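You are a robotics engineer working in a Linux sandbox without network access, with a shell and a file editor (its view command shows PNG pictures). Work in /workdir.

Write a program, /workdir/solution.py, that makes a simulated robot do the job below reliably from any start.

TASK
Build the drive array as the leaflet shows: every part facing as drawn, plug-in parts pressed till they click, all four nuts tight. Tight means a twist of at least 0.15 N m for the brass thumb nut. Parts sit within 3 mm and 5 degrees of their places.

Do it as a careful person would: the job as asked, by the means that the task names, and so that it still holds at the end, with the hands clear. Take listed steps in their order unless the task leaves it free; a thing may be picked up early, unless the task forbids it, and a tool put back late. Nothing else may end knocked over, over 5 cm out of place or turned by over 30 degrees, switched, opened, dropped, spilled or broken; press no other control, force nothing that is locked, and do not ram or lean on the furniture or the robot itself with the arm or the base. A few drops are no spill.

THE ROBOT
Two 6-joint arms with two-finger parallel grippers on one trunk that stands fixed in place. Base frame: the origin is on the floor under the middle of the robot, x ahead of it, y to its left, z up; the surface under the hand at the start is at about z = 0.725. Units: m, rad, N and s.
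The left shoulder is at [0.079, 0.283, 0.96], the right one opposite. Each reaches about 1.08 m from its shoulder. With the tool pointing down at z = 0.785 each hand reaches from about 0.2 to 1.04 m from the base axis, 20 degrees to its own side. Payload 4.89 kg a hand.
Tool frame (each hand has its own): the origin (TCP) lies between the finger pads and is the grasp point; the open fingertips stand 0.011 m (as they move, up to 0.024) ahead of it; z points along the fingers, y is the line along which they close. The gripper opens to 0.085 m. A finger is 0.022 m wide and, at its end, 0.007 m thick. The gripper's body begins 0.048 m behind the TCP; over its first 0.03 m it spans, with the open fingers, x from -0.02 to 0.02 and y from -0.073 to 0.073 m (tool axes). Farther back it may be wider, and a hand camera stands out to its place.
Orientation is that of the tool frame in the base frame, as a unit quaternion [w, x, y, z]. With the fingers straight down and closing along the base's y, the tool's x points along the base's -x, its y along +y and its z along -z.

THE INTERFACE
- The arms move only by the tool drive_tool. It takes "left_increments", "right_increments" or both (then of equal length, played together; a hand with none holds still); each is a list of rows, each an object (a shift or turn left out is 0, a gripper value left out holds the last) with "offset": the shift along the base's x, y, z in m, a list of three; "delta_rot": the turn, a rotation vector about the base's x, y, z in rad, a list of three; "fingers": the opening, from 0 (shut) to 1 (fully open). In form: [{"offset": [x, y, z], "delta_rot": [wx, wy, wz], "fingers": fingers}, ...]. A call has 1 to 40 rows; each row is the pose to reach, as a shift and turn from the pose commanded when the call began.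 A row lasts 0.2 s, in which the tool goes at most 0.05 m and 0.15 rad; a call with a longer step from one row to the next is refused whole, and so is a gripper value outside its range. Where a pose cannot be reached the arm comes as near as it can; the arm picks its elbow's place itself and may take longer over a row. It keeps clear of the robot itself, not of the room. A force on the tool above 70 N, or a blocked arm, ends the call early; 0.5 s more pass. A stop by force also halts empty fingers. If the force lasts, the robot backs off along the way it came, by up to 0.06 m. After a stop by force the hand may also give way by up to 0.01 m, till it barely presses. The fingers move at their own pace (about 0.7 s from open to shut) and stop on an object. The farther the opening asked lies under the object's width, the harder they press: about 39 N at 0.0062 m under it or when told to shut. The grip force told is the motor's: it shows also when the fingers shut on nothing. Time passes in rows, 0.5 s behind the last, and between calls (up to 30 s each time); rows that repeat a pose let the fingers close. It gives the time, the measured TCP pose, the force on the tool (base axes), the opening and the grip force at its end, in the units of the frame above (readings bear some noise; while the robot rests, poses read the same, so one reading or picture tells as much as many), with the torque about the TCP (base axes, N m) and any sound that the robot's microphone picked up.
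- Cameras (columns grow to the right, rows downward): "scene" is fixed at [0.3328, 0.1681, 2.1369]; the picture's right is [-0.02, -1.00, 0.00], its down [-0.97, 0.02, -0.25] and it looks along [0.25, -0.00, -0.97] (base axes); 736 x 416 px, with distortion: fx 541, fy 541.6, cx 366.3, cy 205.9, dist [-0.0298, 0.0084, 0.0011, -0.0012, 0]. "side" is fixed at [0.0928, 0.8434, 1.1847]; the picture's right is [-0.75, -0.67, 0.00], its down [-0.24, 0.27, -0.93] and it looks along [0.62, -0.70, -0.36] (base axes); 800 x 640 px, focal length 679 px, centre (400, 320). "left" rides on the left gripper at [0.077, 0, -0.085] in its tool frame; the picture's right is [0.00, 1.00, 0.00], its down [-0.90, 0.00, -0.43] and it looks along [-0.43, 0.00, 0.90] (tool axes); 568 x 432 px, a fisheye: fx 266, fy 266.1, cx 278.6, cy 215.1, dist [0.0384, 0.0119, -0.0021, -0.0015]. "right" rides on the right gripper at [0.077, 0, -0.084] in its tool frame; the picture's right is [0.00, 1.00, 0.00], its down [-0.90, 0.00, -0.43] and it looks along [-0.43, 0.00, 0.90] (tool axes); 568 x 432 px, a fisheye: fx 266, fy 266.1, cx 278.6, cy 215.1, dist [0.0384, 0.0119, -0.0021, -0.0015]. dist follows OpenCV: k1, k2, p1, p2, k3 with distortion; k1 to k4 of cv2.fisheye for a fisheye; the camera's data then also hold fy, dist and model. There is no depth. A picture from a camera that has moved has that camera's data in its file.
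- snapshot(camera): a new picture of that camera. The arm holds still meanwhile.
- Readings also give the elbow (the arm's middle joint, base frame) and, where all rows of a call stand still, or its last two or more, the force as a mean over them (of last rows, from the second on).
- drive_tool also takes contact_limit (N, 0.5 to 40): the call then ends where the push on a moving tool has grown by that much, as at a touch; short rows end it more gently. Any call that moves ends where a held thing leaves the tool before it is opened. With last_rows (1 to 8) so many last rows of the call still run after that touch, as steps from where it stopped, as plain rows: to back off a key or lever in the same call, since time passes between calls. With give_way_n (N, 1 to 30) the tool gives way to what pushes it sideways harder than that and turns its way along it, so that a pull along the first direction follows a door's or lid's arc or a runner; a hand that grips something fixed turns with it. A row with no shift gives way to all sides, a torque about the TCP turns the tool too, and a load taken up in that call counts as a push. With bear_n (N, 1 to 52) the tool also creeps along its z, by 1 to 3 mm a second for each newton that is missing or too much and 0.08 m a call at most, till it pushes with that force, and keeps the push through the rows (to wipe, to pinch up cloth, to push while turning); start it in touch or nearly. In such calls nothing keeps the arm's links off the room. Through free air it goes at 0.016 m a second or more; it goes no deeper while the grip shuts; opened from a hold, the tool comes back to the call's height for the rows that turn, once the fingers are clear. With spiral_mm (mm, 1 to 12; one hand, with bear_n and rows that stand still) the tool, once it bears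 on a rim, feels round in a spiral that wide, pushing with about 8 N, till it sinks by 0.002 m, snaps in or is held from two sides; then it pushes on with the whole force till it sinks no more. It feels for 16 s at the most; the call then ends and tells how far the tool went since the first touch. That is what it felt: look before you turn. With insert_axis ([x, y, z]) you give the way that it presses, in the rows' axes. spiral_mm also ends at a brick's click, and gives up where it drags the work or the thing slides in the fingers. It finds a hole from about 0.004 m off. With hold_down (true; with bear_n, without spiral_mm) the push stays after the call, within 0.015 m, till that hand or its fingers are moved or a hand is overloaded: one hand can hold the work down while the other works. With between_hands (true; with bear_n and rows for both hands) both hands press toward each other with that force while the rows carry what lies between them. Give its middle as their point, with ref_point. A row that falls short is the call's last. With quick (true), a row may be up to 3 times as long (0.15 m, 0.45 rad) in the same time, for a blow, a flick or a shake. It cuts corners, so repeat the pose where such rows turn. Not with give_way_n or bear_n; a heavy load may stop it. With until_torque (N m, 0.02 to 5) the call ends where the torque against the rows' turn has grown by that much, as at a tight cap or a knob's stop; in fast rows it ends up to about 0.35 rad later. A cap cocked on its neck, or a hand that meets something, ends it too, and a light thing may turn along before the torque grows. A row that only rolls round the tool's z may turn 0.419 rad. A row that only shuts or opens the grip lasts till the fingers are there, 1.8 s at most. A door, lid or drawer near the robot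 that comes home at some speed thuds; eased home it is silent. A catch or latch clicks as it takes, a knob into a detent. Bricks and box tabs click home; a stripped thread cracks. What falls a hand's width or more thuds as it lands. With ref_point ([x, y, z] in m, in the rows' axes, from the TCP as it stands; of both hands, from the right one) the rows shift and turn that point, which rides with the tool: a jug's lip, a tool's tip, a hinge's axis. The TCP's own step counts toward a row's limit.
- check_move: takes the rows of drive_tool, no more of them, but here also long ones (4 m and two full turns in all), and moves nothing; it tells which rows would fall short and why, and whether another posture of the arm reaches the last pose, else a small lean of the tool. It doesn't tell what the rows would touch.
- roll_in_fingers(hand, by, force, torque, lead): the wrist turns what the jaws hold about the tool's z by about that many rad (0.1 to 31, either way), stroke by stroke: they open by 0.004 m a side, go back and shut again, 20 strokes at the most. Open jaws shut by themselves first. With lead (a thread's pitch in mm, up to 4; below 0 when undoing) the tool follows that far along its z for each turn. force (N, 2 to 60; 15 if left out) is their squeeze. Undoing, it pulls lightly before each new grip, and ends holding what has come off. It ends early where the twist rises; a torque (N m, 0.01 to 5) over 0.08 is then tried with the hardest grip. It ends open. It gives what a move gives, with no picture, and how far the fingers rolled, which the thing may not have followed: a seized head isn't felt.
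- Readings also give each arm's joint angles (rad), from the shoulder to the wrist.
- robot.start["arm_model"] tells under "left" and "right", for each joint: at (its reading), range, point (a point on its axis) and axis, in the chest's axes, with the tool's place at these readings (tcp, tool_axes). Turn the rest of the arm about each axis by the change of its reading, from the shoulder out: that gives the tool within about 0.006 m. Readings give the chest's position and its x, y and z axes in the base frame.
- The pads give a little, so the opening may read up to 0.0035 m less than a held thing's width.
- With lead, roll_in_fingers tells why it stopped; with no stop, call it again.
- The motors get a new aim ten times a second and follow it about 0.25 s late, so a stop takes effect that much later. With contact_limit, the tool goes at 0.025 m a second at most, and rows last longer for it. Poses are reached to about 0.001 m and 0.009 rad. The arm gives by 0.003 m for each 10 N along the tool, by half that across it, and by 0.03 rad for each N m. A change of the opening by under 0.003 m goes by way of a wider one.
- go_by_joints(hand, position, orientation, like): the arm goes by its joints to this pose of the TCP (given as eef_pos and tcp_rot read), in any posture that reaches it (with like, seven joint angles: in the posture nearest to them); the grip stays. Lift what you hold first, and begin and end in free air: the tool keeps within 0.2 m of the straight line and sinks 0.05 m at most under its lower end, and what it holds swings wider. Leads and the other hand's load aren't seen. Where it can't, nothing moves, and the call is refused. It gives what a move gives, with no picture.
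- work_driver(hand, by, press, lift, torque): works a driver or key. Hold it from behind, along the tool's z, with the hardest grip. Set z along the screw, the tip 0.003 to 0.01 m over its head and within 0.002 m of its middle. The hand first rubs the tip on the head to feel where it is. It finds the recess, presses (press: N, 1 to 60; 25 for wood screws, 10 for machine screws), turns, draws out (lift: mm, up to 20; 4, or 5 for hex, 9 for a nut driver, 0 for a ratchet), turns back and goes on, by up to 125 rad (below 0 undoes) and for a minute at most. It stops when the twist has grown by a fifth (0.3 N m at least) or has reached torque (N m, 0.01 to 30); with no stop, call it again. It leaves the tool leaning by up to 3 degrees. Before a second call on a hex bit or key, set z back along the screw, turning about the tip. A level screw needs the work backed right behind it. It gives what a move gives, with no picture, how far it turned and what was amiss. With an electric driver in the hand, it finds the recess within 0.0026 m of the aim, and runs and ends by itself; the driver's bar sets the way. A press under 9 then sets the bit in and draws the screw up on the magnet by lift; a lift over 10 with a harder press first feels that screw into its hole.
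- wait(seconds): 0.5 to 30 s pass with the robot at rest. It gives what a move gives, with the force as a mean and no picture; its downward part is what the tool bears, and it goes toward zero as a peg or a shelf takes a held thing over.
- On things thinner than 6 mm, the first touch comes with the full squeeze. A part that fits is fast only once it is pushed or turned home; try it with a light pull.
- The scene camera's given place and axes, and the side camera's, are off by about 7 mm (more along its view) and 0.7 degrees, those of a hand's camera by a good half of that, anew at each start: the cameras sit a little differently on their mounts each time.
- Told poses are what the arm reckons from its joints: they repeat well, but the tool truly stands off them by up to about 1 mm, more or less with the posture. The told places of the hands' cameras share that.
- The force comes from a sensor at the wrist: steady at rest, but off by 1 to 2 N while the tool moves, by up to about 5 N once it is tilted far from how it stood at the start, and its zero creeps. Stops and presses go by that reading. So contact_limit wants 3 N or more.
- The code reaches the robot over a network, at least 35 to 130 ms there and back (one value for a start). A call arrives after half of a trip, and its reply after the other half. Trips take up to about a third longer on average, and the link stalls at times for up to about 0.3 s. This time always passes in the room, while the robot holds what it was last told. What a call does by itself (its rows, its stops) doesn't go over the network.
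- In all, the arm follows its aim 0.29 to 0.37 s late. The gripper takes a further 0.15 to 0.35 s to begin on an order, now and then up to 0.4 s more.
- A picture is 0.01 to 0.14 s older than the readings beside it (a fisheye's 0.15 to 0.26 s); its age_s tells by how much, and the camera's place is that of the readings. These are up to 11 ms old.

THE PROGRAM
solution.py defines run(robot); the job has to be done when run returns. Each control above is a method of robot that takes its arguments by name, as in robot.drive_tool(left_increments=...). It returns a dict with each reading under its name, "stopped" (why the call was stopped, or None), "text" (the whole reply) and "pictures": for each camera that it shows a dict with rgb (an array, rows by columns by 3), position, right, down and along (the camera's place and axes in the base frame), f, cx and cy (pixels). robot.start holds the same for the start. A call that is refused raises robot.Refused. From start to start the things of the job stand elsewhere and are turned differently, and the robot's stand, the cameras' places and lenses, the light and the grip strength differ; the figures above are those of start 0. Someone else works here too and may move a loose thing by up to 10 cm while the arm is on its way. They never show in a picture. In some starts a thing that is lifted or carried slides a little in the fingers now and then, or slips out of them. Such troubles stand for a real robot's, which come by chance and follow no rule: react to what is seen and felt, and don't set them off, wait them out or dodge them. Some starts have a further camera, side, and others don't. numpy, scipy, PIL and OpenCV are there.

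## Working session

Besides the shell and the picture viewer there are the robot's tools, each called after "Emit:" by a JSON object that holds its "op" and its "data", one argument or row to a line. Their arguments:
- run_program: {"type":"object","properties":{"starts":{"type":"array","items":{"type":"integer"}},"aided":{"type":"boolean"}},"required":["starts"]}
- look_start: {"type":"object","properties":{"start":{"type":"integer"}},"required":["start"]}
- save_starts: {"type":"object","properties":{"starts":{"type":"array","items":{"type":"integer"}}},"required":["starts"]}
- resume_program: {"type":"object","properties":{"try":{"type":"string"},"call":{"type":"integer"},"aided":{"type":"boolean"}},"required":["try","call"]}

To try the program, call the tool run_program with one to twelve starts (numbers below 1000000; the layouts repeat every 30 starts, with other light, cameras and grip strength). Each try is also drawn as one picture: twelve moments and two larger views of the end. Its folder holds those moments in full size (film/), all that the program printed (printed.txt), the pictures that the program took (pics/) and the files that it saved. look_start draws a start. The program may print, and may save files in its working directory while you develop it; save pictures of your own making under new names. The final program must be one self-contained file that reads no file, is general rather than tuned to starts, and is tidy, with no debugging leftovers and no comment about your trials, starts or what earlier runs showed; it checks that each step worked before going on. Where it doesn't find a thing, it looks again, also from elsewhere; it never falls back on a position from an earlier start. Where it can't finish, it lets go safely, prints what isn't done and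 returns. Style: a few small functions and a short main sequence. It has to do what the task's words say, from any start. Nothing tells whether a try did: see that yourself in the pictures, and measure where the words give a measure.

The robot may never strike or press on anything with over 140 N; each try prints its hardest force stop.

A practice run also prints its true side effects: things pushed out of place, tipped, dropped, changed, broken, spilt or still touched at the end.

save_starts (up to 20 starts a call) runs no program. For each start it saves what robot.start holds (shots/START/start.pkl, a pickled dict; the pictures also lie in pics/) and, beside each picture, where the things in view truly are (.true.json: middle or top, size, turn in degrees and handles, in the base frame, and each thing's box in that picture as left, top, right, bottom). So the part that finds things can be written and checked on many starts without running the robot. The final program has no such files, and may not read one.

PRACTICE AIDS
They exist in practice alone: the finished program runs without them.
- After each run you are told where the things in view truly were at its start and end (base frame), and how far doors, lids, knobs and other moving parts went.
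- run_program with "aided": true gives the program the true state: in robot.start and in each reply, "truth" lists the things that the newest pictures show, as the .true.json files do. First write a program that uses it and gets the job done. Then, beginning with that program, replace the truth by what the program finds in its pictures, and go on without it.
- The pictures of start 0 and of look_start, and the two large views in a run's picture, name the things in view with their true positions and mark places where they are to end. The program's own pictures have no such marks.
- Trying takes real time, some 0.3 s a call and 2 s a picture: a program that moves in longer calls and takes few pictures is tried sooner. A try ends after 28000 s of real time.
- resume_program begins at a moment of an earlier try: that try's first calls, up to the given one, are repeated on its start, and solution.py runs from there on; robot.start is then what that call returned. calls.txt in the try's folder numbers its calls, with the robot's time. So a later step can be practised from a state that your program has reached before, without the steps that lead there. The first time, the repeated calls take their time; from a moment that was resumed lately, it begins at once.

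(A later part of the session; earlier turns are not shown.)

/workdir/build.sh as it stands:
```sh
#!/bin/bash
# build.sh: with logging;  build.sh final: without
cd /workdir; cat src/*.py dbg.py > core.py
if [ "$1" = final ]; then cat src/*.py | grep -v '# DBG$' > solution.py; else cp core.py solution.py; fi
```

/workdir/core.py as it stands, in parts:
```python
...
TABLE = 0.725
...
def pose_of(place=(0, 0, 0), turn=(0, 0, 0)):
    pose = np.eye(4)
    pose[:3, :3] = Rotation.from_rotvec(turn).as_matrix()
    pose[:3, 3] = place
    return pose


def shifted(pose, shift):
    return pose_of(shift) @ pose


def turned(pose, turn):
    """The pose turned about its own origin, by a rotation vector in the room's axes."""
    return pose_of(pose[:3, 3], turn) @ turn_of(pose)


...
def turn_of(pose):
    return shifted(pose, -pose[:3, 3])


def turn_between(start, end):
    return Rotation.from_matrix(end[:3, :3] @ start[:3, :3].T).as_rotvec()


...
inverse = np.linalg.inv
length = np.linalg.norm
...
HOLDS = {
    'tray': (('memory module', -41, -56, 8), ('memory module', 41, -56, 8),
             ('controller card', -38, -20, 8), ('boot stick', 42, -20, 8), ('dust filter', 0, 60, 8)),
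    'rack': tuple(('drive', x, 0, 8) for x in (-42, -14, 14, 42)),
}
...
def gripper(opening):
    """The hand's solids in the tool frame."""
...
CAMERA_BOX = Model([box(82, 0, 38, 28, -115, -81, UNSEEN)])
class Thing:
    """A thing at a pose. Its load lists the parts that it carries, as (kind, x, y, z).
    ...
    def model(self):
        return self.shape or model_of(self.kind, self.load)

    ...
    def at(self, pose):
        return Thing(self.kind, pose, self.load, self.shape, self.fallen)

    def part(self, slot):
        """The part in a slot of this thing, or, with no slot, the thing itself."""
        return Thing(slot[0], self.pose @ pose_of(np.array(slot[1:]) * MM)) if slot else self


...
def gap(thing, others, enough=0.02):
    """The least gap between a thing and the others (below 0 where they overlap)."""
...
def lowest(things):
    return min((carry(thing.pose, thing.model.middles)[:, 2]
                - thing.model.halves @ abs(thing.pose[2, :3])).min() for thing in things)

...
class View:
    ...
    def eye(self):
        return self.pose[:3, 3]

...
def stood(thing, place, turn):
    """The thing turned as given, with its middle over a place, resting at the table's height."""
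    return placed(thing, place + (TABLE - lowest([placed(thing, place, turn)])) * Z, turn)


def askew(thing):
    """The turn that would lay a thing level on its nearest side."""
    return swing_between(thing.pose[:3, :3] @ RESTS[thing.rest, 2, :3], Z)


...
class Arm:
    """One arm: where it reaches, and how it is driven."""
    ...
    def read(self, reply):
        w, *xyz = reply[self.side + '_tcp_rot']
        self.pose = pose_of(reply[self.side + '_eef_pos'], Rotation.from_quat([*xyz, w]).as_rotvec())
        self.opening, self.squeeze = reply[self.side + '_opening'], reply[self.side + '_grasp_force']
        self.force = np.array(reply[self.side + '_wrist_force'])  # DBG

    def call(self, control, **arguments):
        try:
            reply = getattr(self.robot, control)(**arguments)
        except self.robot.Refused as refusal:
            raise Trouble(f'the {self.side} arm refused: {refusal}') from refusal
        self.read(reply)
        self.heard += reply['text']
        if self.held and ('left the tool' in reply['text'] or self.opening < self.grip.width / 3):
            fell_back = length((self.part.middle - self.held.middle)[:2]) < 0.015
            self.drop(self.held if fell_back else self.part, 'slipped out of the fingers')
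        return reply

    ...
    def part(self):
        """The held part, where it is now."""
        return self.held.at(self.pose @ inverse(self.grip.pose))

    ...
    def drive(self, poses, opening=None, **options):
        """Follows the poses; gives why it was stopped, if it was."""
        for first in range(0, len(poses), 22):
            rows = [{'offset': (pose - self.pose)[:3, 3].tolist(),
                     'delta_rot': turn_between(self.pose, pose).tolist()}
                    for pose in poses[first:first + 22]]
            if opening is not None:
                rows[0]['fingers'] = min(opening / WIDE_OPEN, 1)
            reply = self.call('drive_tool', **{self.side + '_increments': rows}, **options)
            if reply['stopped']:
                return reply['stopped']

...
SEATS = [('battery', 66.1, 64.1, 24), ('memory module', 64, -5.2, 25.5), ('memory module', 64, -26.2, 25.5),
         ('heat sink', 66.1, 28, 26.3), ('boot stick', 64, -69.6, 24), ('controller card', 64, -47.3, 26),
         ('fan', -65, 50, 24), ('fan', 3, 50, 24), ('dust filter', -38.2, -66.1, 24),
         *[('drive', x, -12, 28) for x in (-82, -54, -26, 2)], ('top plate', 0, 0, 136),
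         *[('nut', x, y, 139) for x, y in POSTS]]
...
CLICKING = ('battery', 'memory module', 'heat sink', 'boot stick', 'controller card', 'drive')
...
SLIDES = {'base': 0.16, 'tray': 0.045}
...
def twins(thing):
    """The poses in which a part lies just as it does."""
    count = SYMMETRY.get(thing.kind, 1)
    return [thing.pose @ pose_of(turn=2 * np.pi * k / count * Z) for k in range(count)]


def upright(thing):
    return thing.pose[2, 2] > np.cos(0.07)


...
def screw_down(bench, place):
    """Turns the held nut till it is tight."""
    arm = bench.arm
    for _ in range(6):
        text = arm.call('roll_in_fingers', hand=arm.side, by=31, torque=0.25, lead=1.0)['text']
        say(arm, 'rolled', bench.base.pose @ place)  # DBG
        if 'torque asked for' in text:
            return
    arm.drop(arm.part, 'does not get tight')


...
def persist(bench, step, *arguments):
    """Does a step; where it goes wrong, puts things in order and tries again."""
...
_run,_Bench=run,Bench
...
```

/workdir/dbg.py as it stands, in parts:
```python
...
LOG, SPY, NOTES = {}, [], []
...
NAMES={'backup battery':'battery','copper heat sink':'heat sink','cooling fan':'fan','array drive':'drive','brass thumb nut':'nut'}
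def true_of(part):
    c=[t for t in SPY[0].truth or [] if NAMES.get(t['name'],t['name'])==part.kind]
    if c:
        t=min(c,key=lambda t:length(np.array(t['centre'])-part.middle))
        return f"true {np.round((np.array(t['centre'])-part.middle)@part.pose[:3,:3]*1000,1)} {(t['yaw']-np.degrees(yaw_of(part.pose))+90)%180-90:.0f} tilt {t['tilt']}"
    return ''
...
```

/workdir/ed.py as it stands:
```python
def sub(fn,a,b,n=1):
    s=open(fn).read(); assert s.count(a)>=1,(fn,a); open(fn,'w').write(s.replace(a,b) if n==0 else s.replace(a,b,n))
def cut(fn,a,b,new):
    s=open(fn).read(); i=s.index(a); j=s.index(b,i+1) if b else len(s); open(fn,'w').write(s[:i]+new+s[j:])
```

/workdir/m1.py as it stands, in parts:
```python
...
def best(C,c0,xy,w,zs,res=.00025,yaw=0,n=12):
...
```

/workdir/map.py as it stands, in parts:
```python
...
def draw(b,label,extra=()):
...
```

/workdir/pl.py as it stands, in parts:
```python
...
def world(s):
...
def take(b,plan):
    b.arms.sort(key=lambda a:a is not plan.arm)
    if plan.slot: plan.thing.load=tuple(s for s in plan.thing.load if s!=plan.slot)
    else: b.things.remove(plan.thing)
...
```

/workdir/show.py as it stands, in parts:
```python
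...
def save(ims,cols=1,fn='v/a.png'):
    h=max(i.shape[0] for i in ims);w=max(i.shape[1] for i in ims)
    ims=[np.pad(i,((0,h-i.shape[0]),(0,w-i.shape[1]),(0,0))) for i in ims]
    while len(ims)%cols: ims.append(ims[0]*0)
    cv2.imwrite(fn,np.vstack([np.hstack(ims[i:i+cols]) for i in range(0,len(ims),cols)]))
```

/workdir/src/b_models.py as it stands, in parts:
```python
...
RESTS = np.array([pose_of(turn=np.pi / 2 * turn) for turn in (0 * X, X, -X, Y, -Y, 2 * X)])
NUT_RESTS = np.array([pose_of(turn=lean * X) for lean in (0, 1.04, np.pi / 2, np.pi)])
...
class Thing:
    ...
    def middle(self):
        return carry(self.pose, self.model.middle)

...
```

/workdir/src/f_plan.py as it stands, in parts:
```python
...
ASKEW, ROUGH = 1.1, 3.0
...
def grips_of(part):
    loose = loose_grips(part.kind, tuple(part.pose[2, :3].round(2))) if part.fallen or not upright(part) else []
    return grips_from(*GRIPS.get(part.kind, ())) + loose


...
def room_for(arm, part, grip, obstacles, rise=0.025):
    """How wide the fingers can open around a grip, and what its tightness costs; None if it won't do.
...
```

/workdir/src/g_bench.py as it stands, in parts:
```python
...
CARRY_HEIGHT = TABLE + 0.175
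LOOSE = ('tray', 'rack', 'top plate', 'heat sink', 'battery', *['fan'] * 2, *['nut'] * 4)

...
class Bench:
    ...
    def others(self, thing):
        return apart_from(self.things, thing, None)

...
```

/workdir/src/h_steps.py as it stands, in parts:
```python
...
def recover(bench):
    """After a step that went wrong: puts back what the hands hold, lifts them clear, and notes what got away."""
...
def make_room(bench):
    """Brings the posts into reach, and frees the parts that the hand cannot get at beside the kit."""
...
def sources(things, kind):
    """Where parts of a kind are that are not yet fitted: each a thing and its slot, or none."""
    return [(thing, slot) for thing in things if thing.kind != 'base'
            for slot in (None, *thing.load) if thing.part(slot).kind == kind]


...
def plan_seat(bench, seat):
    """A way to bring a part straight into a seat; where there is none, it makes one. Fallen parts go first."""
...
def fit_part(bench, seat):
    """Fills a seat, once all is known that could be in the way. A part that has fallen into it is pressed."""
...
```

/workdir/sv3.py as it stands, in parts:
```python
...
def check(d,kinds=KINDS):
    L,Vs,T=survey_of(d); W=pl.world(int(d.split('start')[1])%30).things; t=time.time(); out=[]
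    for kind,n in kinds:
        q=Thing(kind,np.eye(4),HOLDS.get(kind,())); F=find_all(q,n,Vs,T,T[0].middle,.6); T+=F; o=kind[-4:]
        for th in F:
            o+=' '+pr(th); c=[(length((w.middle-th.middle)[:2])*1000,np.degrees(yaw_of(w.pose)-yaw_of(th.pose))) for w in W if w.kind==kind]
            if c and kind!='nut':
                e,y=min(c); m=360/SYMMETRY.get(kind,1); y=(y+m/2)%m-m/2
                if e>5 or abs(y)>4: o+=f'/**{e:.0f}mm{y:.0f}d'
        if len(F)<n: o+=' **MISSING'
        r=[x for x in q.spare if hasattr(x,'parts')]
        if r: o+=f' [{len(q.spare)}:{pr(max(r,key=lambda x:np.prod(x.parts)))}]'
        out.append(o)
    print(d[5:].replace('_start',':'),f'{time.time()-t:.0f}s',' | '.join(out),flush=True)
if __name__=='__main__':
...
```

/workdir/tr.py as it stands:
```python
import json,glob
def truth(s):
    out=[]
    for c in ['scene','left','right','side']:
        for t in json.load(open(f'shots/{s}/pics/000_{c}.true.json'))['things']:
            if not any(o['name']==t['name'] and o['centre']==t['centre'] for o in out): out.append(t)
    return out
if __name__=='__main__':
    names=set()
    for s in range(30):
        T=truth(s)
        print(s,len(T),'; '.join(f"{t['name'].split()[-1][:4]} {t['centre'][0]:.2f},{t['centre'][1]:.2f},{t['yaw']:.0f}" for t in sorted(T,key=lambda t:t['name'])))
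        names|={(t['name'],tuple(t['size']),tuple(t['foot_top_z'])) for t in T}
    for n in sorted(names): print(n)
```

```bash
cd /workdir; export OMP_NUM_THREADS=1 OPENBLAS_NUM_THREADS=1; ./build.sh; python -c "import core; print('ok')"; python -m pyflakes core.py 2>&1 | head; cat pl.py; cat rv.py; cat wb.py
```

```text
ok
python3.13: No module named pyflakes
import core,sys,time,pickle
from core import *
from tr import truth
B={0:(.814,.148),1:(.828,.104),2:(.817,.026),3:(.826,.161),4:(.714,-.507),5:(.932,.088),6:(.875,.082),7:(.833,.154),8:(.817,.192),9:(.821,.047),10:(.831,.106),11:(.825,.202),12:(.815,.156),13:(.809,.102),14:(.815,.142),15:(.806,.243),16:(.882,.046),17:(.806,.154),18:(.815,.147),19:(.883,.053),20:(.818,.21),21:(.822,.147),22:(.803,.045),23:(.812,.195),24:(.811,.254),25:(.829,.15),26:(.808,.149),27:(.816,.161),28:(.916,.104),29:(.828,.029)}
def P(x,y,yaw,z=TABLE): return pose_of((x,y,z),(0,0,np.radians(yaw)))
class R: pass
def world(s):
    r=R(); r.start=pickle.load(open(f'shots/{s}/start.pkl','rb')); b=core._Bench(r); base=b.base
    x,y=B[s]
    if s!=4: x=round((x-.815)/.05)*.05+.815; y=round(y/.05)*.05
    base.pose=P(x,y,-135 if s==4 else -90); b.things=[base,Thing('wall',base.pose),Thing('leaflet',base.pose@pose_of((0,.126,0),1.016*X)@pose_of(.15*Y))]; parts=[]
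    for t in truth(s):
        kind=NAMES.get(t['name'],t['name'])
        if kind not in SOLIDS: continue
        p=P(*t['centre'][:2],t['yaw'],t['foot_top_z'][0])
        if kind=='fan' and t['tilt']>3:
            p=pose_of(t['centre'],np.radians(t['yaw'])*Z)@pose_of(turn=np.radians(t['tilt'])*(X*(-1) if t['tilt']>30 else Y))@pose_of(-.03*Z)
        if not any(q.kind==kind and length(q.pose[:3,3]-p[:3,3])<.005 for q in parts): parts.append(Thing(kind,p))
    for kind in HOLDS:
        if kind=='tray':
            q=next(p for p in parts if p.kind in('dust filter','boot stick')); sl=next(x for x in HOLDS[kind] if x[0]==q.kind); p=q.pose@pose_of(-np.array(sl[1:])*MM)
        else:
            d=[p for p in parts if p.kind=='drive']; p=d[0].pose.copy(); p[:3,3]=np.mean([q.pose[:3,3] for q in d],0)-.008*Z
        b.things.append(Thing(kind,p,HOLDS[kind]))
    b.things+=[p for p in parts if p.kind in LOOSE]; b.missing=[]
    b.arms=[a for a in b.arms if length(a.root-base.middle)<1.12]
    g=table_grid((0,-.2),.4,.025,-TABLE).reshape(-1,3); b.spots=carry(base.pose,g[g[:,1]>-.2])
    return b
out=[]
def take(b,plan):
    b.arms.sort(key=lambda a:a is not plan.arm)
    if plan.slot: plan.thing.load=tuple(s for s in plan.thing.load if s!=plan.slot)
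    else: b.things.remove(plan.thing)
def aside(b,plan):
    b.arms.sort(key=lambda a:a is not plan.arm); plan.thing.pose=plan.goal; out.append(f'[{plan.thing.kind[:3]}{plan.arm.side[0].upper()}{plan.cost:.1f}]')
core.put_aside=aside; core.note=lambda *a:None
def drag(bench,plan):
    thing=plan.thing; bench.arms.sort(key=lambda a:a is not plan.arm)
    sh=(plan.goal-thing.pose)[:3,3]; bench.slid[thing]+=sh; out.append(f'<{thing.kind}{np.rint(sh@thing.pose[:3,:2]*1000)}{plan.arm.side[0].upper()}{plan.cost:.1f}>'); thing.pose=plan.goal
core.drag=drag
def nolook(*a): raise Trouble('x')
core._Bench.look_from=nolook
if __name__=='__main__':
  for s in map(int,sys.argv[1:]):
    b=world(s); out.clear(); t0=time.time()
    make_room(b)
    for seat in SEATS:
        if not sources(b.things,seat[0]): out.append('-')
        else:
            try: q=plan_seat(b,seat); take(b,q); out.append(f'{seat[0][:2]}{q.arm.side[0].upper()}{q.cost:.1f}')
            except Trouble: out.append(f'**{seat[0][:6]}**')
            if seat[0]!='nut':
                try: a,p=plan_press(b.arms,b.things,b.base.part(seat)); t=np.arccos(-p[2,2]); out[-1]+=f'/p{a.side[0]}{t:.1f}' if t>.01 or a is not b.arm else ''
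                except Trouble: out[-1]+='/**p'
        b.base.load+=(seat,)
    print(s,f'{time.time()-t0:.0f}s',' '.join(out),flush=True)
from dv import *
import glob,sys,core
def loadrun(d):
    d=glob.glob(f'runs/*{d}')[-1] if not d.startswith('runs') else d
    L=pickle.load(open(d+'/log.pkl','rb')); F=sorted(f for f in glob.glob(d+'/pics/*.png') if not f.split('/')[-1].startswith('000'))
    assert len(F)>=len(L),(len(F),len(L))
    for (n,p),f in zip(L.items(),F): p['file']=f
    return L
def V(L,n,mount=None):
    p=L[n]; p=dict(p,rgb=cv2.imread(p['file'])[...,::-1])
    if p['camera']=='scene': return View(p)
    if mount is None: mount=p['mount']
    if mount is None: mount=next((q['mount'] for q in L.values() if q['camera']==p['camera'] and q['mount'] is not None),None)
    hands=[Thing('hand',p['tool'],shape=gripper(round(p['opening'],3)))]
    if p['held']: hands.append(Thing(p['held'][0],p['tool']@inverse(p['held'][1])))
    return View(p,mount,hands)
def TH(L,n): return [Thing(*t) for t in L[n]['things']]
def full(v,things=(),s=1): return overlay(v,things,s=s,box=(0,0,*v.image.shape[1::-1]))
def album(L,T):
    """attach the calibration views to the base in T"""
    ns=list(L); out=[]
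    for i,n in enumerate(ns):
        if L[n]['camera']!='scene' and L[n]['mount'] is None:
            nxt=next(m for m in ns[i:] if L[m]['camera']!=L[n]['camera'] or L[m]['mount'] is not None)
            try: out.append((V(L,n),next(t[1] for t in L[nxt]['things'] if t[0]=='base')))
            except Exception: pass
    out=[o for o in out if not np.allclose(o[0].pose,o[0].told)]
    next(t for t in T if t.kind=='base').album=out; return T
def render(v,T,box=None):
    h,w=v.image.shape[:2]; px=np.stack(np.meshgrid(np.arange(w),np.arange(h)),-1).reshape(-1,2).astype(float); out=[]
    for k in range(0,len(px),20000): out.append(v.meets(v.rays(px[k:k+20000]),T)[1])
    return np.vstack(out).reshape(h,w,3)
from rv import *
import pl, why, map as mp
def bench_at(run,n):
    L=loadrun(run); n=min(L,key=lambda m:abs(m-n)); s=int(run.split('start')[1])%30
    b=pl.world(s); b.things=TH(L,n); b.base=next(t for t in b.things if t.kind=='base')
    g=table_grid((0,-.2),.4,.025,-TABLE).reshape(-1,3); b.spots=carry(b.base.pose,g[g[:,1]>-.2]); return L,b
```

```bash
cd /workdir; export OMP_NUM_THREADS=1 OPENBLAS_NUM_THREADS=1; timeout 560 python pl.py 0 4 5 21 23 25 26 27 29 2>&1 | cut -c1-400; cat /tmp/a.txt /tmp/b.txt | sort -n
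```

```text
0 4s <base[-10. -20.]L0.0> baL0.2/pl0.4 meL0.0 meL1.0 heL0.4 boL0.2/pl0.4 coL0.4 faL0.2 [fanR1.1] faL0.5 duR0.6/pl0.0 drL0.6 drL0.6 drL0.6 drL0.3 toL0.1 nuL0.1 nuL0.1 - -
4 4s baR0.3/pr0.4 meR0.0 meR0.5 heR0.4 boR0.0/pr0.4 coR0.4 faR0.2 faR0.2 duR0.3 drR0.3 drR0.6 drR0.6 drR0.3 toR0.1 nuR0.1 nuR0.1 - -
5 12s [batR0.3] [nutL0.3] <base[  20. -130.]L0.0> [batR0.3] baR0.2/pr0.4 meR0.0 meR0.3 heL0.6 boR0.3/pr0.4 <tray[ 15. -15.]R0.3> coR0.4 faR1.1/pl0.0 [fanR1.1] faR0.4/pl0.0 duR1.1 drR0.5/pl0.0 drR0.8/pl0.0 drR0.6 drR0.3 toL0.3 nuL0.1 nuL0.1 - -
21 6s <base[-10. -20.]L0.0> baL0.2/pl0.4 meL0.0 meL0.6 heL0.4 boL0.0/pl0.4 coL0.4 faL0.3 [fanR0.0] faL0.5 duR0.6/pl0.0 drL0.6 drL0.6 drL0.6 drL0.3 toL0.1 nuL0.1 nuL0.1 - -
23 5s baL0.2/pr0.4 meL0.0 meL0.3 heL0.4 boL0.0/pl0.4 coL0.4 faL0.2 [fanR0.2] faL0.5 duR1.0/pl0.0 drL0.6 drL0.6 drL0.6 drL0.3 toL0.1 nuL0.1 nuL0.2 - -
25 10s <base[-10. -20.]L0.0> baL0.2/pl0.4 meL0.0 meL0.5 heL0.4 boR0.3/pl0.4 coR0.4 faL0.5 [fanR0.2] faL0.5 duR0.6/pl0.0 drL0.6 drL0.6 drL0.6 drL0.3 toL0.1 [nutL0.5] nuL0.1 [nutL0.3] nuL0.1 - -
26 4s [batL0.1] <base[-10. -20.]L0.0> baL0.2/pl0.4 meL0.2 meR1.3 heR0.4/pl0.0 boR0.0/pl0.4 coR0.4 faL0.5 faL0.2 duR0.8/pl0.0 drL0.6 drL0.6 drL0.6 drL0.3 toL0.1 nuL0.1 nuL0.1 - -
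27 6s <base[-10. -20.]L0.0> baL0.6/pl0.4 meL0.0 meL0.3 heL0.4 boL0.2/pl0.4 coL0.4 faL0.2 faL0.4 duR0.8/pl0.0 drL0.6 drL0.6 drL0.6 drL0.3 toL0.1 nuL0.1 [nutL0.3] nuL0.1 - -
29 4s <base[  0. -20.]L0.0> baR0.5/pr0.4 meR0.0 meR0.3 heR0.4 boR0.0/pr0.4 coR0.4 faL0.5 faR0.6/pl0.0 duR0.3 drR0.5/pl0.0 drR0.6 drR0.6 drR0.3 toL0.3 nuL0.1 nuL0.1 - -
0 nut zNone TNone: z31 T0 75,67 9s
1 drive z58 T0: -- [3: 33mm T104 25,53] 65s
2 boot s z4 T90: 16mm T83 47,42 [8: 23mm T0 31,50] 87s
3 batter z10 T0: 2mm T6 86,80 7s
4 memory z7 T109: 2mm T108 83,74 7s
5 fan z13 T91: 2mm T80 90,72 8s
6 nut z9 T54: 2mm T60 67,69 8s
8 dust f z36 T0: 3mm T5 54,62 [3: 79mm T165 15,39] 65s
9 memory z23 T9: 1mm T11 90,42 11s
10 batter z9 T90: 1mm T180 81,83 15s
11 nut z9 T54: 1mm T60 61,72 20s
```

```bash
cd /workdir; cat drops.py; cat exp6.py; grep -h -A3 "controller" runs/014_start16[0-5]/notes.txt | grep shut | head -5; grep -h "shut" runs/014_*/notes.txt | grep -o "open [0-9.]*" | sort -k2 -n | uniq -c | awk '{printf "%s:%s ",$3,$1}'; grep -n "def grasp" -A32 src_014/h_steps.py | tail -14
```

```text
from rv import *
def cases():
    out=[]
    for d in sorted(glob.glob('runs/013_*')):
        L=loadrun(d); prev=None
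        for kind,a,b,pose,origin in pickle.load(open(d+'/drops.pkl','rb')):
            ns=[n for n in L if a<n<=b]; th=TH(L,ns[0])
            known=[t.part(s) for t in th for s in (None,*t.load) if t.part(s).kind==kind]
            c=[t for n in ns for t in L[n]['truth'] if NAMES.get(t['name'],t['name'])==kind and all(length(np.array(t['centre'])-k.middle)>.008 for k in known)]
            part=Thing(kind,pose); t=min(c,key=lambda t:length(np.array(t['centre'])-part.middle)) if c else None
            out.append(dict(run=d,L=L,ns=ns,kind=kind,pose=pose,origin=origin,true=t,things=th))
    return out
if __name__=='__main__':
  for i,c in enumerate(cases()):
    t=c['true']; p=Thing(c['kind'],c['pose']); o=Thing(c['kind'],c['origin'])
    print(i,c['run'][14:],c['kind'][:6],f"h{(c['pose'][2,3]-TABLE)*1000:.0f} carried{length((p.middle-o.middle)[:2])*1000:.0f}",*([f"rolled{length((t['centre']-p.middle)[:2])*1000:.0f} z{(t['centre'][2]-TABLE)*1000:.0f} tilt{t['tilt']}"] if t else ['--']),end=' | ' if i%2==0 else '\n')
  print(t)

def screw_down(bench, place): pass
_pick_up, DONE = pick_up, set()
def pick_up(bench, plan):
    _pick_up(bench, plan); arm=plan.arm; n=len(bench.base.load)
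    if n in (14,16) and n not in DONE and arm.held.kind=='nut':
        DONE.add(n); rng=np.random.default_rng(int(abs(arm.pose[0,3])*1e6))
        up=shifted(arm.pose,rng.uniform(.01,.03)*Z)
        for t in rng.permutation([.9,-.9]):
            q=up@pose_of(turn=t*Y)
            if arm.reaches(q) and keeps_off(arm.body(q,.04),bench.things,.01) and keeps_off(arm.body(up@pose_of(turn=t/2*Y),.04),bench.things,.01): bench.go([up,q]); break
        note('HOOK drop',arm.part); arm.open_to(.04); arm.open_to(0)
#174   shut [831.7 -98.1 799.1][ -93.6 -11.7 -179.8] F [1.2 0.  0.2] open 1.5 grip 18.5 
#149   shut [820.5 -27. 799.1][ 89.5 11. 179.8] F [ 1.1 -0.1  0.4] open 1.6 grip 16.6 
#172   shut [ 830.9 -107.3 799.2][-91.5 -11.7 180. ] F [ 1.3 -1.2 -0.6] open 1.6 grip 36.9 
#150   shut [817.1 43.1 798.5][ 97.8 11.5 179.6] F [ 0.   0.8 -0.2] open 1.6 grip 35.8 
0.0:7 1.5:2 1.6:9 4.3:8 4.4:10 4.5:3 5.9:5 6.0:6 6.1:2 7.9:1 8.0:10 8.1:3 8.2:4 9.5:8 9.6:21 9.7:15 13.9:1 14.0:7 14.1:1 14.7:1 14.8:10 14.9:2 15.2:17 17.9:6 18.0:7 18.1:1 20.3:12 20.4:5 20.5:15 20.9:1 21.1:2 21.2:2 21.5:7 21.6:8 21.7:1 22.0:8 22.1:1 40.0:12 40.2:2 60.0:1 60.1:2 68.0:1 23-            bench.go([arm.above(pose, height)])
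24-    bench.go([pose], step=0.005, contact_limit=6)
25-    arm.open_to(0)
26-    say(arm, 'shut')  # DBG
27-    return any(abs(arm.opening - one.width) < min(0.003, one.width / 2) for one in [grip, *grips_of(part)])
28-
29-
30-def pick_up(bench, plan):
31-    """Takes a part into the hand. Closing centres it between the fingers; the rest of the miss stays."""
32-    gripped = grasp(bench, plan)
33-    arm, part = plan.arm, plan.thing.part(plan.slot)
34-    if plan.slot:
35-        plan.thing.load = tuple(slot for slot in plan.thing.load if slot != plan.slot)
36-    else:
```

```bash
cd /workdir; cat > fake.py <<'EOF'
"""logic-only fake robot: python fake.py layout [caseid ...]"""
import core,sys,time,pickle,copy
from core import *
import importlib
_keep={k:getattr(core,k) for k in('put_aside','drag','note')}; _lf=core._Bench.look_from
import pl
for k,v in _keep.items(): setattr(core,k,v)
core._Bench.look_from=_lf
VERB=[0]
def nt(*a):
    if VERB[0]: _keep['note'](*a)
core.note=nt
class Fake:
    class Refused(Exception): pass
    def __init__(s,start,things):
        s.start=start; s.st={}; s.calls=0; s.warn=[]; s.dropper=None
        for side in('left','right'):
            w,*q=start[side+'_tcp_rot']; s.st[side]=dict(pose=pose_of(start[side+'_eef_pos'],Rotation.from_quat([*q,w]).as_rotvec()),open=.085,held=None,rel=None,sq=0)
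        s.fixed=[Thing(t.kind,t.pose) for t in things if t.kind in('base','tray','rack','leaflet','wall')]
        s.parts=[t.part(sl) for t in things for sl in t.load]+[Thing(t.kind,t.pose) for t in things if t.kind not in('base','tray','rack','leaflet','wall')]
        s.base=s.fixed[0]
    def homes(s,kind):
        return [(s.base.part(x),1) for x in SEATS if x[0]==kind]+[(h.part(x),0) for h in s.fixed for x in HOLDS.get(h.kind,()) if x[0]==kind]
    def reply(s,text='',stopped=None):
        r=dict(text=text,stopped=stopped); s.calls+=1
        for side,a in s.st.items():
            x,y,z,w=Rotation.from_matrix(a['pose'][:3,:3]).as_quat()
            r.update({side+'_tcp_rot':[w,x,y,z],side+'_eef_pos':a['pose'][:3,3].copy(),side+'_opening':a['open'],side+'_grasp_force':a['sq'],side+'_wrist_force':[0,0,0]})
        return r
    def put(s,side,pose):
        a=s.st[side]; old=a['pose']; a['pose']=pose; h=a['held']
        if h:
            new=pose@a['rel']
            if h.kind in SLIDES:
                for p in s.parts:
                    if any(length(p.middle-q.middle)<.003 for q in [h.part(x) for x in (SEATS if h.kind=='base' else HOLDS[h.kind])]): p.pose=new@inverse(h.pose)@p.pose
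            h.pose=new
    def shut(s,side):
        a=s.st[side]; best=None
        for p in s.parts+s.fixed[:1]+[f for f in s.fixed if f.kind=='tray']:
            if length(p.middle-a['pose'][:3,3])>p.model.radius+.03 or gap(Thing('hand',a['pose'],shape=gripper(0)),[p])>0: continue
            w=next((w for w in np.arange(a['open'],0,-.0005) if gap(Thing('hand',a['pose'],shape=gripper(round(w,4))),[p])<0),0)
            if not best or w>best[0]: best=w,p
        a['sq']=30
        if best: a['open'],a['held']=best; a['rel']=inverse(a['pose'])@best[1].pose
        else: a['open']=0
        if s.plan_width and best: a['open']=s.plan_width
    plan_width=None
    def drive_tool(s,contact_limit=None,bear_n=None,spiral_mm=None,insert_axis=None,**k):
        (key,rows),=k.items(); side=key.split('_')[0]; a=s.st[side]; p0=a['pose']; assert 1<=len(rows)<=40
        if 'fingers' in rows[0]:
            f=rows[0]['fingers']*.085; assert 0<=f<=.0851
            if f<a['open']-.002 and f<.001: s.shut(side)
            else:
                h=a['held']; a['open'],a['held'],a['sq']=f,None,0
                if h and h.kind not in SLIDES and not any(o['held'] is h for o in s.st.values()):
                    if not any(length(q.middle-h.middle)<.004 for q,_ in s.homes(h.kind)):
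                        if lowest([h])>TABLE+.004: s.warn.append(f'released {h.kind} {1000*(lowest([h])-TABLE):.0f}up')
                        if length(askew(h))>.08 and h.kind!='nut': s.warn.append(f'released {h.kind} askew {length(askew(h)):.2f}')
                        h.pose=stood(h,h.middle,pose_of(turn=askew(h))@turn_of(h.pose)).pose
        if bear_n: return s.reply()
        for r in rows:
            pose=shifted(turned(p0,r['delta_rot']),r['offset']); prev=a['pose']
            if length((pose-prev)[:3,3])>.0501 or length(turn_between(prev,pose))>.1501: raise s.Refused('step too long')
            s.put(side,pose); h=a['held']
            if h and h.kind not in SLIDES:
                if s.dropper and (t:=s.dropper(s,side,h)): a['held']=None; a['open']=0; return s.reply('left the tool','left the tool')
                if contact_limit and pose[2,3]<prev[2,3]:
                    for q,seat in s.homes(h.kind):
                        if length((q.middle-h.middle)[:2])<.002 and (d:=(q.middle-h.middle)[2]+(.006 if h.kind=='nut' else 0))>=0:
                            s.put(side,shifted(pose,d*Z)); return s.reply('snap' if seat and h.kind in CLICKING else '','contact')
                    if (d:=TABLE-lowest([h]))>0: s.put(side,shifted(pose,d*Z)); return s.reply('','contact')
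            hand=Thing('hand',pose,shape=gripper(round(a['open'],3))); o=s.st['left' if side=='right' else 'right']
            obs=[p for p in s.parts+s.fixed if p is not h]+[Thing('hand',o['pose'],shape=gripper(round(o['open'],3))),Thing('camera',o['pose'],shape=CAMERA_BOX)]
            obs=[p for p in obs if length(p.middle-pose[:3,3])<p.model.radius+.25]
            if gap(hand,obs,0)<-.0015 or lowest([hand])<TABLE-.0015:
                if contact_limit: return s.reply('','contact')
                w='hand hits '+str([p.kind for p in obs if gap(hand,[p],0)<-.0015]); 
                if w not in s.warn[-1:]: s.warn.append(w)
        return s.reply()
    def roll_in_fingers(s,hand,**k):
        a=s.st[hand]; a['held'].pose=shifted(a['held'].pose,-.006*Z); a['held']=None; a['open']+=.008; a['sq']=0
        r=s.reply('torque asked for'); return r
W=[None]
def near(thing,r=.02):
    c=[p for p in W[0].parts+W[0].fixed if p.kind==thing.kind and length(p.middle-thing.middle)<r and not any(a['held'] is p for a in W[0].st.values())]
    c=[p for p in c if p.kind=='nut' and p.pose[2,2]*thing.pose[2,2]>.2 or any(length(turn_between(q,thing.pose))<.4 for q in twins(p))]
    if c:
        p=min(c,key=lambda p:length(p.middle-thing.middle)); return thing.at(min(twins(p),key=lambda q:length(turn_between(q,thing.pose))) if p.kind!='nut' else p.pose if not upright(p) else shifted(thing.pose,p.middle-thing.middle))
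class Vw: eye=np.zeros(3); hands=[]
core.Arm.view=lambda s:Vw
core.judged=lambda t,v,o,f,lead=0:((near(t),.8) if near(t) else (t,0.))
core.refine=lambda t,v,o,f:(t,1.*bool(near(t,.003)))
core.agreement=lambda *a:1.
core.best_views=lambda t,v,o:v
core.in_sight=lambda *a:1.
core.tumbled=lambda t,p,v,o:near(t) or t
def find_all(t,count,views,others,centre,reach):
    known=[o.part(x) for o in others for x in(None,*o.load)]
    return [t.at(p.pose) for p in W[0].parts if p.kind==t.kind and length((p.middle-centre)[:2])<reach and not any(k.kind==p.kind and length(k.middle-p.middle)<.008 for k in known)][:count]
core.find_all=find_all
_so=core.shut_on
def shut_on(bench,part,grip,pose):
    W[0].plan_width=grip.width; r=_so(bench,part,grip,pose); W[0].plan_width=None; return r
core.shut_on=shut_on
def setup(b):
    f=W[0]=Fake(b.robot.start,b.things); b.robot=f
    for a in b.arms: a.robot=f; a.pose=a.home; f.st[a.side]['pose']=a.home
    return f
if __name__=='__main__':
    VERB[0]=1
    b=pl.world(int(sys.argv[1])); f=setup(b); t=time.time()
    for seat in SEATS[:16]: persist(b,fit_part,seat)
    persist(b,withdraw); print(f.warn,f.calls,time.time()-t)
EOF
export OMP_NUM_THREADS=1 OPENBLAS_NUM_THREADS=1; timeout 500 python fake.py 25 2>&1 | grep -v "locate" | cut -c1-200 | tail -40
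```

```text
#0 slide base [815. 150. 725.][-90.  0.  0.]  [-0.02  0.01  0.  ]
#0 ===== ('battery', 66.1, 64.1, 24) left tilt 0 width 0.018000000000000002 0.036000000000000004 0.029 0.25
#0 ===== ('memory module', 64, -5.2, 25.5) left tilt 0 width 0.004 0.022 0.022 0.03
Trouble: the tray is not found.
#0 Trouble: the tray is not found
Trouble: the tray is not found.
#0 Trouble: the tray is not found
Trouble: the tray is not found.
#0 Trouble: the tray is not found
Trouble: the tray is not found.
#0 Trouble: the tray is not found
Trouble: the tray is not found.
#0 Trouble: the tray is not found
Trouble: the tray is not found.
#0 Trouble: the tray is not found
Trouble: the tray is not found.
#0 Trouble: the tray is not found
Trouble: the tray is not found.
#0 Trouble: the tray is not found
Trouble: the tray is not found.
#0 Trouble: the tray is not found
Trouble: the tray is not found.
#0 Trouble: the tray is not found
Traceback (most recent call last):
  File "/workdir/fake.py", line 113, in <module>
    for seat in SEATS[:16]: persist(b,fit_part,seat)
                            ~~~~~~~^^^^^^^^^^^^^^^^^
  File "/workdir/core.py", line 1803, in persist
    raise Trouble('giving up')
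core.Trouble: giving up
```

```bash
cd /workdir; python - <<'EOF'
from ed import *
sub('fake.py',"def near(thing,r=.02):\n","def near(thing,r=.02):\n    if thing.load: q=near(Thing(thing.kind,thing.pose),r); return q and thing.at(q.pose)\n")
EOF
export OMP_NUM_THREADS=1 OPENBLAS_NUM_THREADS=1; timeout 500 python fake.py 25 2>&1 | grep -v "locate" | cut -c1-200 | tail -40
```

```text
#0 ===== ('memory module', 64, -5.2, 25.5) left tilt 0 width 0.004 0.022 0.022 0.03
#0 ===== ('memory module', 64, -26.2, 25.5) left tilt 0.2 width 0.004 0.022 0.011 0.53
#0 ===== ('heat sink', 66.1, 28, 26.3) left tilt 0 width 0.04 0.057999999999999996 0.057999999999999996 0.37
#0 ===== ('boot stick', 64, -69.6, 24) right tilt 0 width 0.008 0.026 0.026 0.28
#0 ===== ('controller card', 64, -47.3, 26) right tilt 0.2 width 0.0016 0.0196 0.0126 0.37
#0 ===== ('fan', -65, 50, 24) left tilt 0 width 0.015 0.033 0.026 0.47
#0 relay fan [ 973. -236. 725.][-6. 0. 0.]  [614.9 25.1 725. ][45. 0. 0.] right 0.015 0.2
Traceback (most recent call last):
  File "/workdir/fake.py", line 114, in <module>
    for seat in SEATS[:16]: persist(b,fit_part,seat)
                            ~~~~~~~^^^^^^^^^^^^^^^^^
  File "/workdir/core.py", line 1799, in persist
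    return step(bench, *arguments)
  File "/workdir/core.py", line 1787, in fit_part
    elif not fetch(bench, seat):
             ~~~~~^^^^^^^^^^^^^
  File "/workdir/core.py", line 1762, in fetch
    plan = plan_seat(bench, seat)
  File "/workdir/core.py", line 1692, in plan_seat
    if not any(ease(bench, *source, seated) for source in found):
           ~~~^^^^^^^^^^^^^^^^^^^^^^^^^^^^^^^^^^^^^^^^^^^^^^^^^^
  File "/workdir/core.py", line 1692, in <genexpr>
    if not any(ease(bench, *source, seated) for source in found):
               ~~~~^^^^^^^^^^^^^^^^^^^^^^^^
  File "/workdir/core.py", line 1680, in ease
    put_aside(bench, plan)
    ~~~~~~~~~^^^^^^^^^^^^^
  File "/workdir/core.py", line 1560, in put_aside
    set_down(bench, plan.goal, plan.release)
    ~~~~~~~~^^^^^^^^^^^^^^^^^^^^^^^^^^^^^^^^
  File "/workdir/core.py", line 1555, in set_down
    enter(bench, part, goal)
    ~~~~~^^^^^^^^^^^^^^^^^^^
  File "/workdir/core.py", line 1371, in enter
    note('found', thing, true_of(thing))  # DBG
                         ~~~~~~~^^^^^^^
  File "/workdir/core.py", line 1853, in true_of
    c=[t for t in SPY[0].truth or [] if NAMES.get(t['name'],t['name'])==part.kind]
                  ~~~^^^
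IndexError: list index out of range
```

```bash
cd /workdir; python - <<'EOF'
from ed import *
sub('dbg.py',"def true_of(part):\n","def true_of(part):\n    if not SPY: return ''\n")
EOF
./build.sh; export OMP_NUM_THREADS=1 OPENBLAS_NUM_THREADS=1; timeout 500 python fake.py 25 2>&1 | grep -v "locate" | cut -c1-200 | tail -22
cat > fk2.py <<'EOF'
"""random drops on the table in the fake world: fk2.py seed0 seed1 [kind]"""
from fake import *
import fake,io,contextlib
def state(lay,k):
    b=pl.world(lay); sv={n:getattr(core,n) for n in('put_aside','drag')}; core.put_aside=pl.aside; core.drag=pl.drag
    make_room(b)
    for seat in SEATS[:k+1]:
        if sources(b.things,seat[0]): q=plan_seat(b,seat); org=q.thing.part(q.slot); pl.take(b,q)
        if seat is not SEATS[k]: b.base.load+=(seat,)
    for n,v in sv.items(): setattr(core,n,v)
    return b,org
def one(seed,kind=None):
    rng=np.random.default_rng(seed); lay=int(rng.integers(30)); k=int(rng.choice([i for i in range(16) if (SEATS[i][0]==kind if kind else SEATS[i][0]!='top plate')]))
    b,org=state(lay,k); seat=SEATS[k]
    while 1:
        at=org.middle+(b.base.part(seat).middle-org.middle)*rng.uniform(0,1)+rng.normal(size=3)*.03
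        rests=NUT_RESTS if org.kind=='nut' else RESTS
        w=np.array([1/(1e-3+(abs(r[2,:3])@org.model.size))**3 for r in rests]); r=rng.choice(len(rests),p=w/w.sum())
        p=stood(Thing(org.kind,np.eye(4)),at,pose_of(turn=rng.uniform(0,7)*Z)@rests[r])
        if gap(p,b.things)>.001: break
    b.things.append(p); f=setup(b); b.things.pop(); b.missing=[Thing(p.kind,shifted(org.pose,(p.middle-org.middle)*(1,1,0)+(.025,0,0)),fallen=True)]
    t=time.time(); out=io.StringIO(); ev=[]
    core.note=lambda *a:(ev.append(a[0][:5]) if a[0] in('pass','relay','slide','clear') else None,fake.nt(*a))
    with contextlib.redirect_stdout(sys.stdout if VERB[0] else out):
        try: persist(b,fit_part,seat); ok='ok'
        except Trouble: ok='FAIL'
    if ok=='ok' and not any(length(q.middle-f.base.part(seat).middle)<.003 for q in f.parts): ok='WRONG'
    print(seed,f'L{lay}',p.kind[:6],f'r{r} gap{gap(p,[x for x in b.things if x.kind!=p.kind],.1)*1000:.0f}',ok,ev,f.calls,f'{time.time()-t:.0f}s',f.warn[:3],set(out.getvalue().replace('Trouble: the ','').split('\n'))-{''} or '',flush=True)
if __name__=='__main__':
    a,c=map(int,sys.argv[1:3]); VERB[0]=c==a+1
    for s in range(a,c): one(s,*sys.argv[3:])
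EOF
timeout 400 python fk2.py 0 30 2>&1 | cut -c1-250
```

```text
#0 ===== ('memory module', 64, -5.2, 25.5) left tilt 0 width 0.004 0.022 0.022 0.03
#0 ===== ('memory module', 64, -26.2, 25.5) left tilt 0.2 width 0.004 0.022 0.011 0.53
#0 ===== ('heat sink', 66.1, 28, 26.3) left tilt 0 width 0.04 0.057999999999999996 0.057999999999999996 0.37
#0 ===== ('boot stick', 64, -69.6, 24) right tilt 0 width 0.008 0.026 0.026 0.28
#0 ===== ('controller card', 64, -47.3, 26) right tilt 0.2 width 0.0016 0.0196 0.0126 0.37
#0 ===== ('fan', -65, 50, 24) left tilt 0 width 0.015 0.033 0.026 0.47
#0 relay fan [ 973. -236. 725.][-6. 0. 0.]  [614.9 25.1 725. ][45. 0. 0.] right 0.015 0.2
#0 found fan [614.9 25.1 725. ][45. 0. 0.]  
#0 ===== ('fan', 3, 50, 24) left tilt 0 width 0.015 0.033 0.026 0.47
#0 ===== ('dust filter', -38.2, -66.1, 24) right tilt 0 width 0.006 0.024 0.013000000000000001 0.58
#0 ===== ('drive', -82, -12, 28) left tilt 0 width 0.0095 0.0165 0.027499999999999997 0.57
#0 ===== ('drive', -54, -12, 28) left tilt 0 width 0.0095 0.0165 0.0165 0.62
#0 ===== ('drive', -26, -12, 28) left tilt 0 width 0.0095 0.0165 0.0165 0.62
#0 ===== ('drive', 2, -12, 28) left tilt 0 width 0.0095 0.027499999999999997 0.0165 0.32
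#0 ===== ('top plate', 0, 0, 136) left tilt 0 width 0.014 0.032 0.032 0.06
#0 relay nut [681. 101. 725.][53. 0. 0.]  [640.  75. 725.1][45. 0. 0.] left 0.022 0.4
#0 found nut [640.  75. 725.1][45. 0. 0.]  
#0 ===== ('nut', -106, 71, 139) left tilt 0 width 0.022 0.039999999999999994 0.039999999999999994 0.09
#0 relay nut [671. 170. 725.][74. 0. 0.]  [640. 150. 725.1][45. 0. 0.] left 0.022 0.2
#0 found nut [640. 150. 725.1][45. 0. 0.]  
#0 ===== ('nut', 106, -71, 139) left tilt 0 width 0.022 0.039999999999999994 0.039999999999999994 0.09
[] 241 10.804023027420044
0 L25 drive r3 gap1 ok ['pass'] 35 1s [] 
1 L14 fan r2 gap41 ok ['relay'] 32 3s [] 
2 L25 heat s r5 gap25 FAIL [] 273 70s [] {'heat sink cannot be brought to its seat.'}
/workdir/core.py:1692: UserWarning: Gimbal lock detected. Setting third angle to zero since it is not possible to uniquely determine all angles.
  if not any(ease(bench, *source, seated) for source in found):
3 L24 memory r2 gap3 ok ['pass'] 36 2s [] 
4 L21 nut r2 gap100 ok ['relay'] 30 2s [] 
5 L20 drive r3 gap7 ok ['pass'] 37 2s [] 
6 L13 dust f r1 gap6 FAIL [] 310 101s [] {'dust filter cannot be brought to its seat.'}
7 L28 drive r4 gap3 FAIL [] 310 87s [] {'drive cannot be brought to its seat.'}
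```

```bash
cd /workdir; export OMP_NUM_THREADS=1 OPENBLAS_NUM_THREADS=1; cat why.py; cat map.py; cat /tmp/a.txt /tmp/b.txt | sort -n | tail -n +12
```

```text
from pl import *
import glob
def why(b,thing,slot=None,top=14):
    part=thing.part(slot); obs=apart_from(b.things,thing,slot); rows=[]
    for arm in b.arms:
        for g in grips_of(part.kind):
            pose=part.pose@g.pose; sl=min(arm.slack(pose),arm.slack(shifted(pose,.025*Z)))
            if sl<-.01 or pose[2,2]>-.5 or abs(pose[2,1])>.2: continue
            c=min((gap(p,[o]),p.kind,o.kind,up) for up in (0,.02,.045,.08) for p in arm.body(arm.above(pose,up),g.width+.007)[:4] for o in obs)
            rows.append((round(min(c[0],sl-.005),4),arm.side,g.slant,g.width,round(g.cost,2),round(sl,3),round(arm.roll(pose),2),c[1:],round(lowest(arm.body(pose,g.width))-TABLE,4)))
    for r in sorted(rows,reverse=True)[:top]: print(*r)
if __name__=='__main__':
    for f in sorted(glob.glob('/tmp/cal*.pkl2')):
        m,bp,l=pickle.load(open(f,'rb')); l=pickle.load(open(f[:-1]+'3','rb')); print(f,(inverse(bp)@l@pose_of(-.15*Y))[:3,3].round(3))
    b=world(16); why(b,max((t for t in b.things if t.kind=='fan'),key=lambda t:t.middle[0]),top=6)
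    b=world(26); why(b,next(t for t in b.things if t.kind=='battery'),top=6)
from pl import *
import cv2,show
def draw(b,label,extra=()):
    im=np.full((330,560,3),255,np.uint8); K=inverse(b.base.pose)
    def px(p): q=carry(K,p); return np.rint(np.stack([280+q[...,0]*640,170-q[...,1]*640],-1)).astype(np.int32)
    for a,c in zip(sorted(b.arms,key=lambda a:a.side),((255,160,160),(160,160,255))):
        for g in table_grid(b.base.middle,.5,.005,.035).reshape(-1,3)[::3]:
            pass
        t=np.linspace(-1.3,1.3,200); r=.9
        for h in (.035,.19):
            r=1.1
            while a.slack(pointing_down((a.root[0]+r,a.root[1],TABLE+h),0))<.006: r-=.002
            cv2.polylines(im,[px(np.c_[a.root[0]+r*np.cos(t),a.root[1]+r*np.sin(t),t*0])],False,c)
    for t in [*b.things,*extra]:
        m=t.model
        for i in np.argsort(m.high[:,2]):
            c=carry(t.pose,m.middles[i]+m.halves[i]*np.array(list(itertools.product((-1,1),repeat=3))))
            col=(150,150,150) if np.isnan(m.colour[i,0]) else tuple(int(200*x) for x in m.colour[i,::-1])
            if t.kind in('wall','leaflet') and i: continue
            cv2.polylines(im,[cv2.convexHull(px(c))],True,col)
    cv2.line(im,(0,170+154),(560,170+154),(0,0,0)); cv2.putText(im,label,(5,25),0,.8,(0,0,255),2); return im
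if __name__=='__main__':
    show.save([draw(world(int(s)),s) for s in sys.argv[1:]],3)
12 nut zNone TNone: z7 T0 98,62 12s
13 drive z58 T0: 8mm T0 60,46 [3: 143mm T0 14,20] 67s
14 contro z21 T90: 1mm T90 56,88 16s
15 boot s z28 T0: 1mm T0 57,36 [8: 1mm T0 56,36] 82s
16 dust f z33 T88: 1mm T91 84,73 9s
17 heat s z12 T0: 1mm T0 88,86 8s
18 nut z10 T90: 2mm T90 81,73 9s
19 drive z58 T0: -- [8: 88mm T93 28,31] 142s
20 boot s z28 T0: 1mm T0 61,37 [1: 2mm T0 53,32] 19s
21 nut z10 T90: 1mm T90 84,79 12s
22 heat s z12 T0: 2mm T0 88,88 8s
23 nut zNone TNone: z7 T180 71,69 14s
24 drive z58 T0: -- [4: 22mm T90 37,32] 123s
25 heat s z12 T0: 1mm T0 91,87 12s
26 dust f z18 T91: 3mm T87 70,70 14s
27 boot s z12 T90: 1mm T95 71,49 16s
28 nut z7 T0: 1mm T0 98,72 12s
31 heat s z12 T0: 3mm T6 66,78 10s
33 nut z10 T180: 3mm T0 71,71 17s
35 memory z23 T2: 3mm T5 57,46 16s
37 nut z10 T180: 228mm T0 84,57 18s
39 nut zNone TNone: z7 T0 85,72 14s
```

```bash
cd /workdir; export OMP_NUM_THREADS=1 OPENBLAS_NUM_THREADS=1; python - <<'EOF'
from ed import *
sub('fk2.py',"def one(seed,kind=None):\n","def make(seed,kind=None):\n")
sub('fk2.py',"    b.things.append(p); f=setup(b)","    return b,org,p,seat,lay,r\ndef one(seed,kind=None):\n    b,org,p,seat,lay,r=make(seed,kind)\n    b.things.append(p); f=setup(b)")
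sub('fk2.py',"        try: persist(b,fit_part,seat); ok='ok'\n        except Trouble: ok='FAIL'\n","""        ok='FAIL'
        for tried in range(3):
            try:
                if tried: recover(b)
                fit_part(b,seat); ok='ok'; break
            except Trouble as e:
                print(e)
                if 'cannot be brought' in str(e): break
""")
sub('fk2.py',"import fake,io,contextlib","import fake,io,contextlib,warnings; warnings.simplefilter('ignore')")
EOF
cat > fk3.py <<'EOF'
from fk2 import *
import map as mp, show
ims=[]
for s in map(int,sys.argv[1:]):
    b,org,p,seat,lay,r=make(s); p.fallen=True; b.things.append(p)
    G=grips_of(p); oth=b.others(p)
    print(s,p.kind,len(G),[(a.side,sum(bool(room_for(a,p,g,oth)) for g in G if g.slant<ROUGH),sum(bool(room_for(a,p,g,oth)) for g in G if g.slant>=ROUGH)) for a in b.arms], p.middle.round(3))
    ims.append(mp.draw(b,str(s)))
show.save(ims,3)
EOF
python fk3.py 2 6 7
```

```text
2 heat sink 528 [('left', 0, 0), ('right', 0, 0)] [0.665 0.038 0.737]
6 dust filter 242 [('right', 0, 0), ('left', 0, 0)] [0.658 0.135 0.728]
7 drive 154 [('right', 0, 0), ('left', 0, 0)] [0.664 0.116 0.73 ]
```

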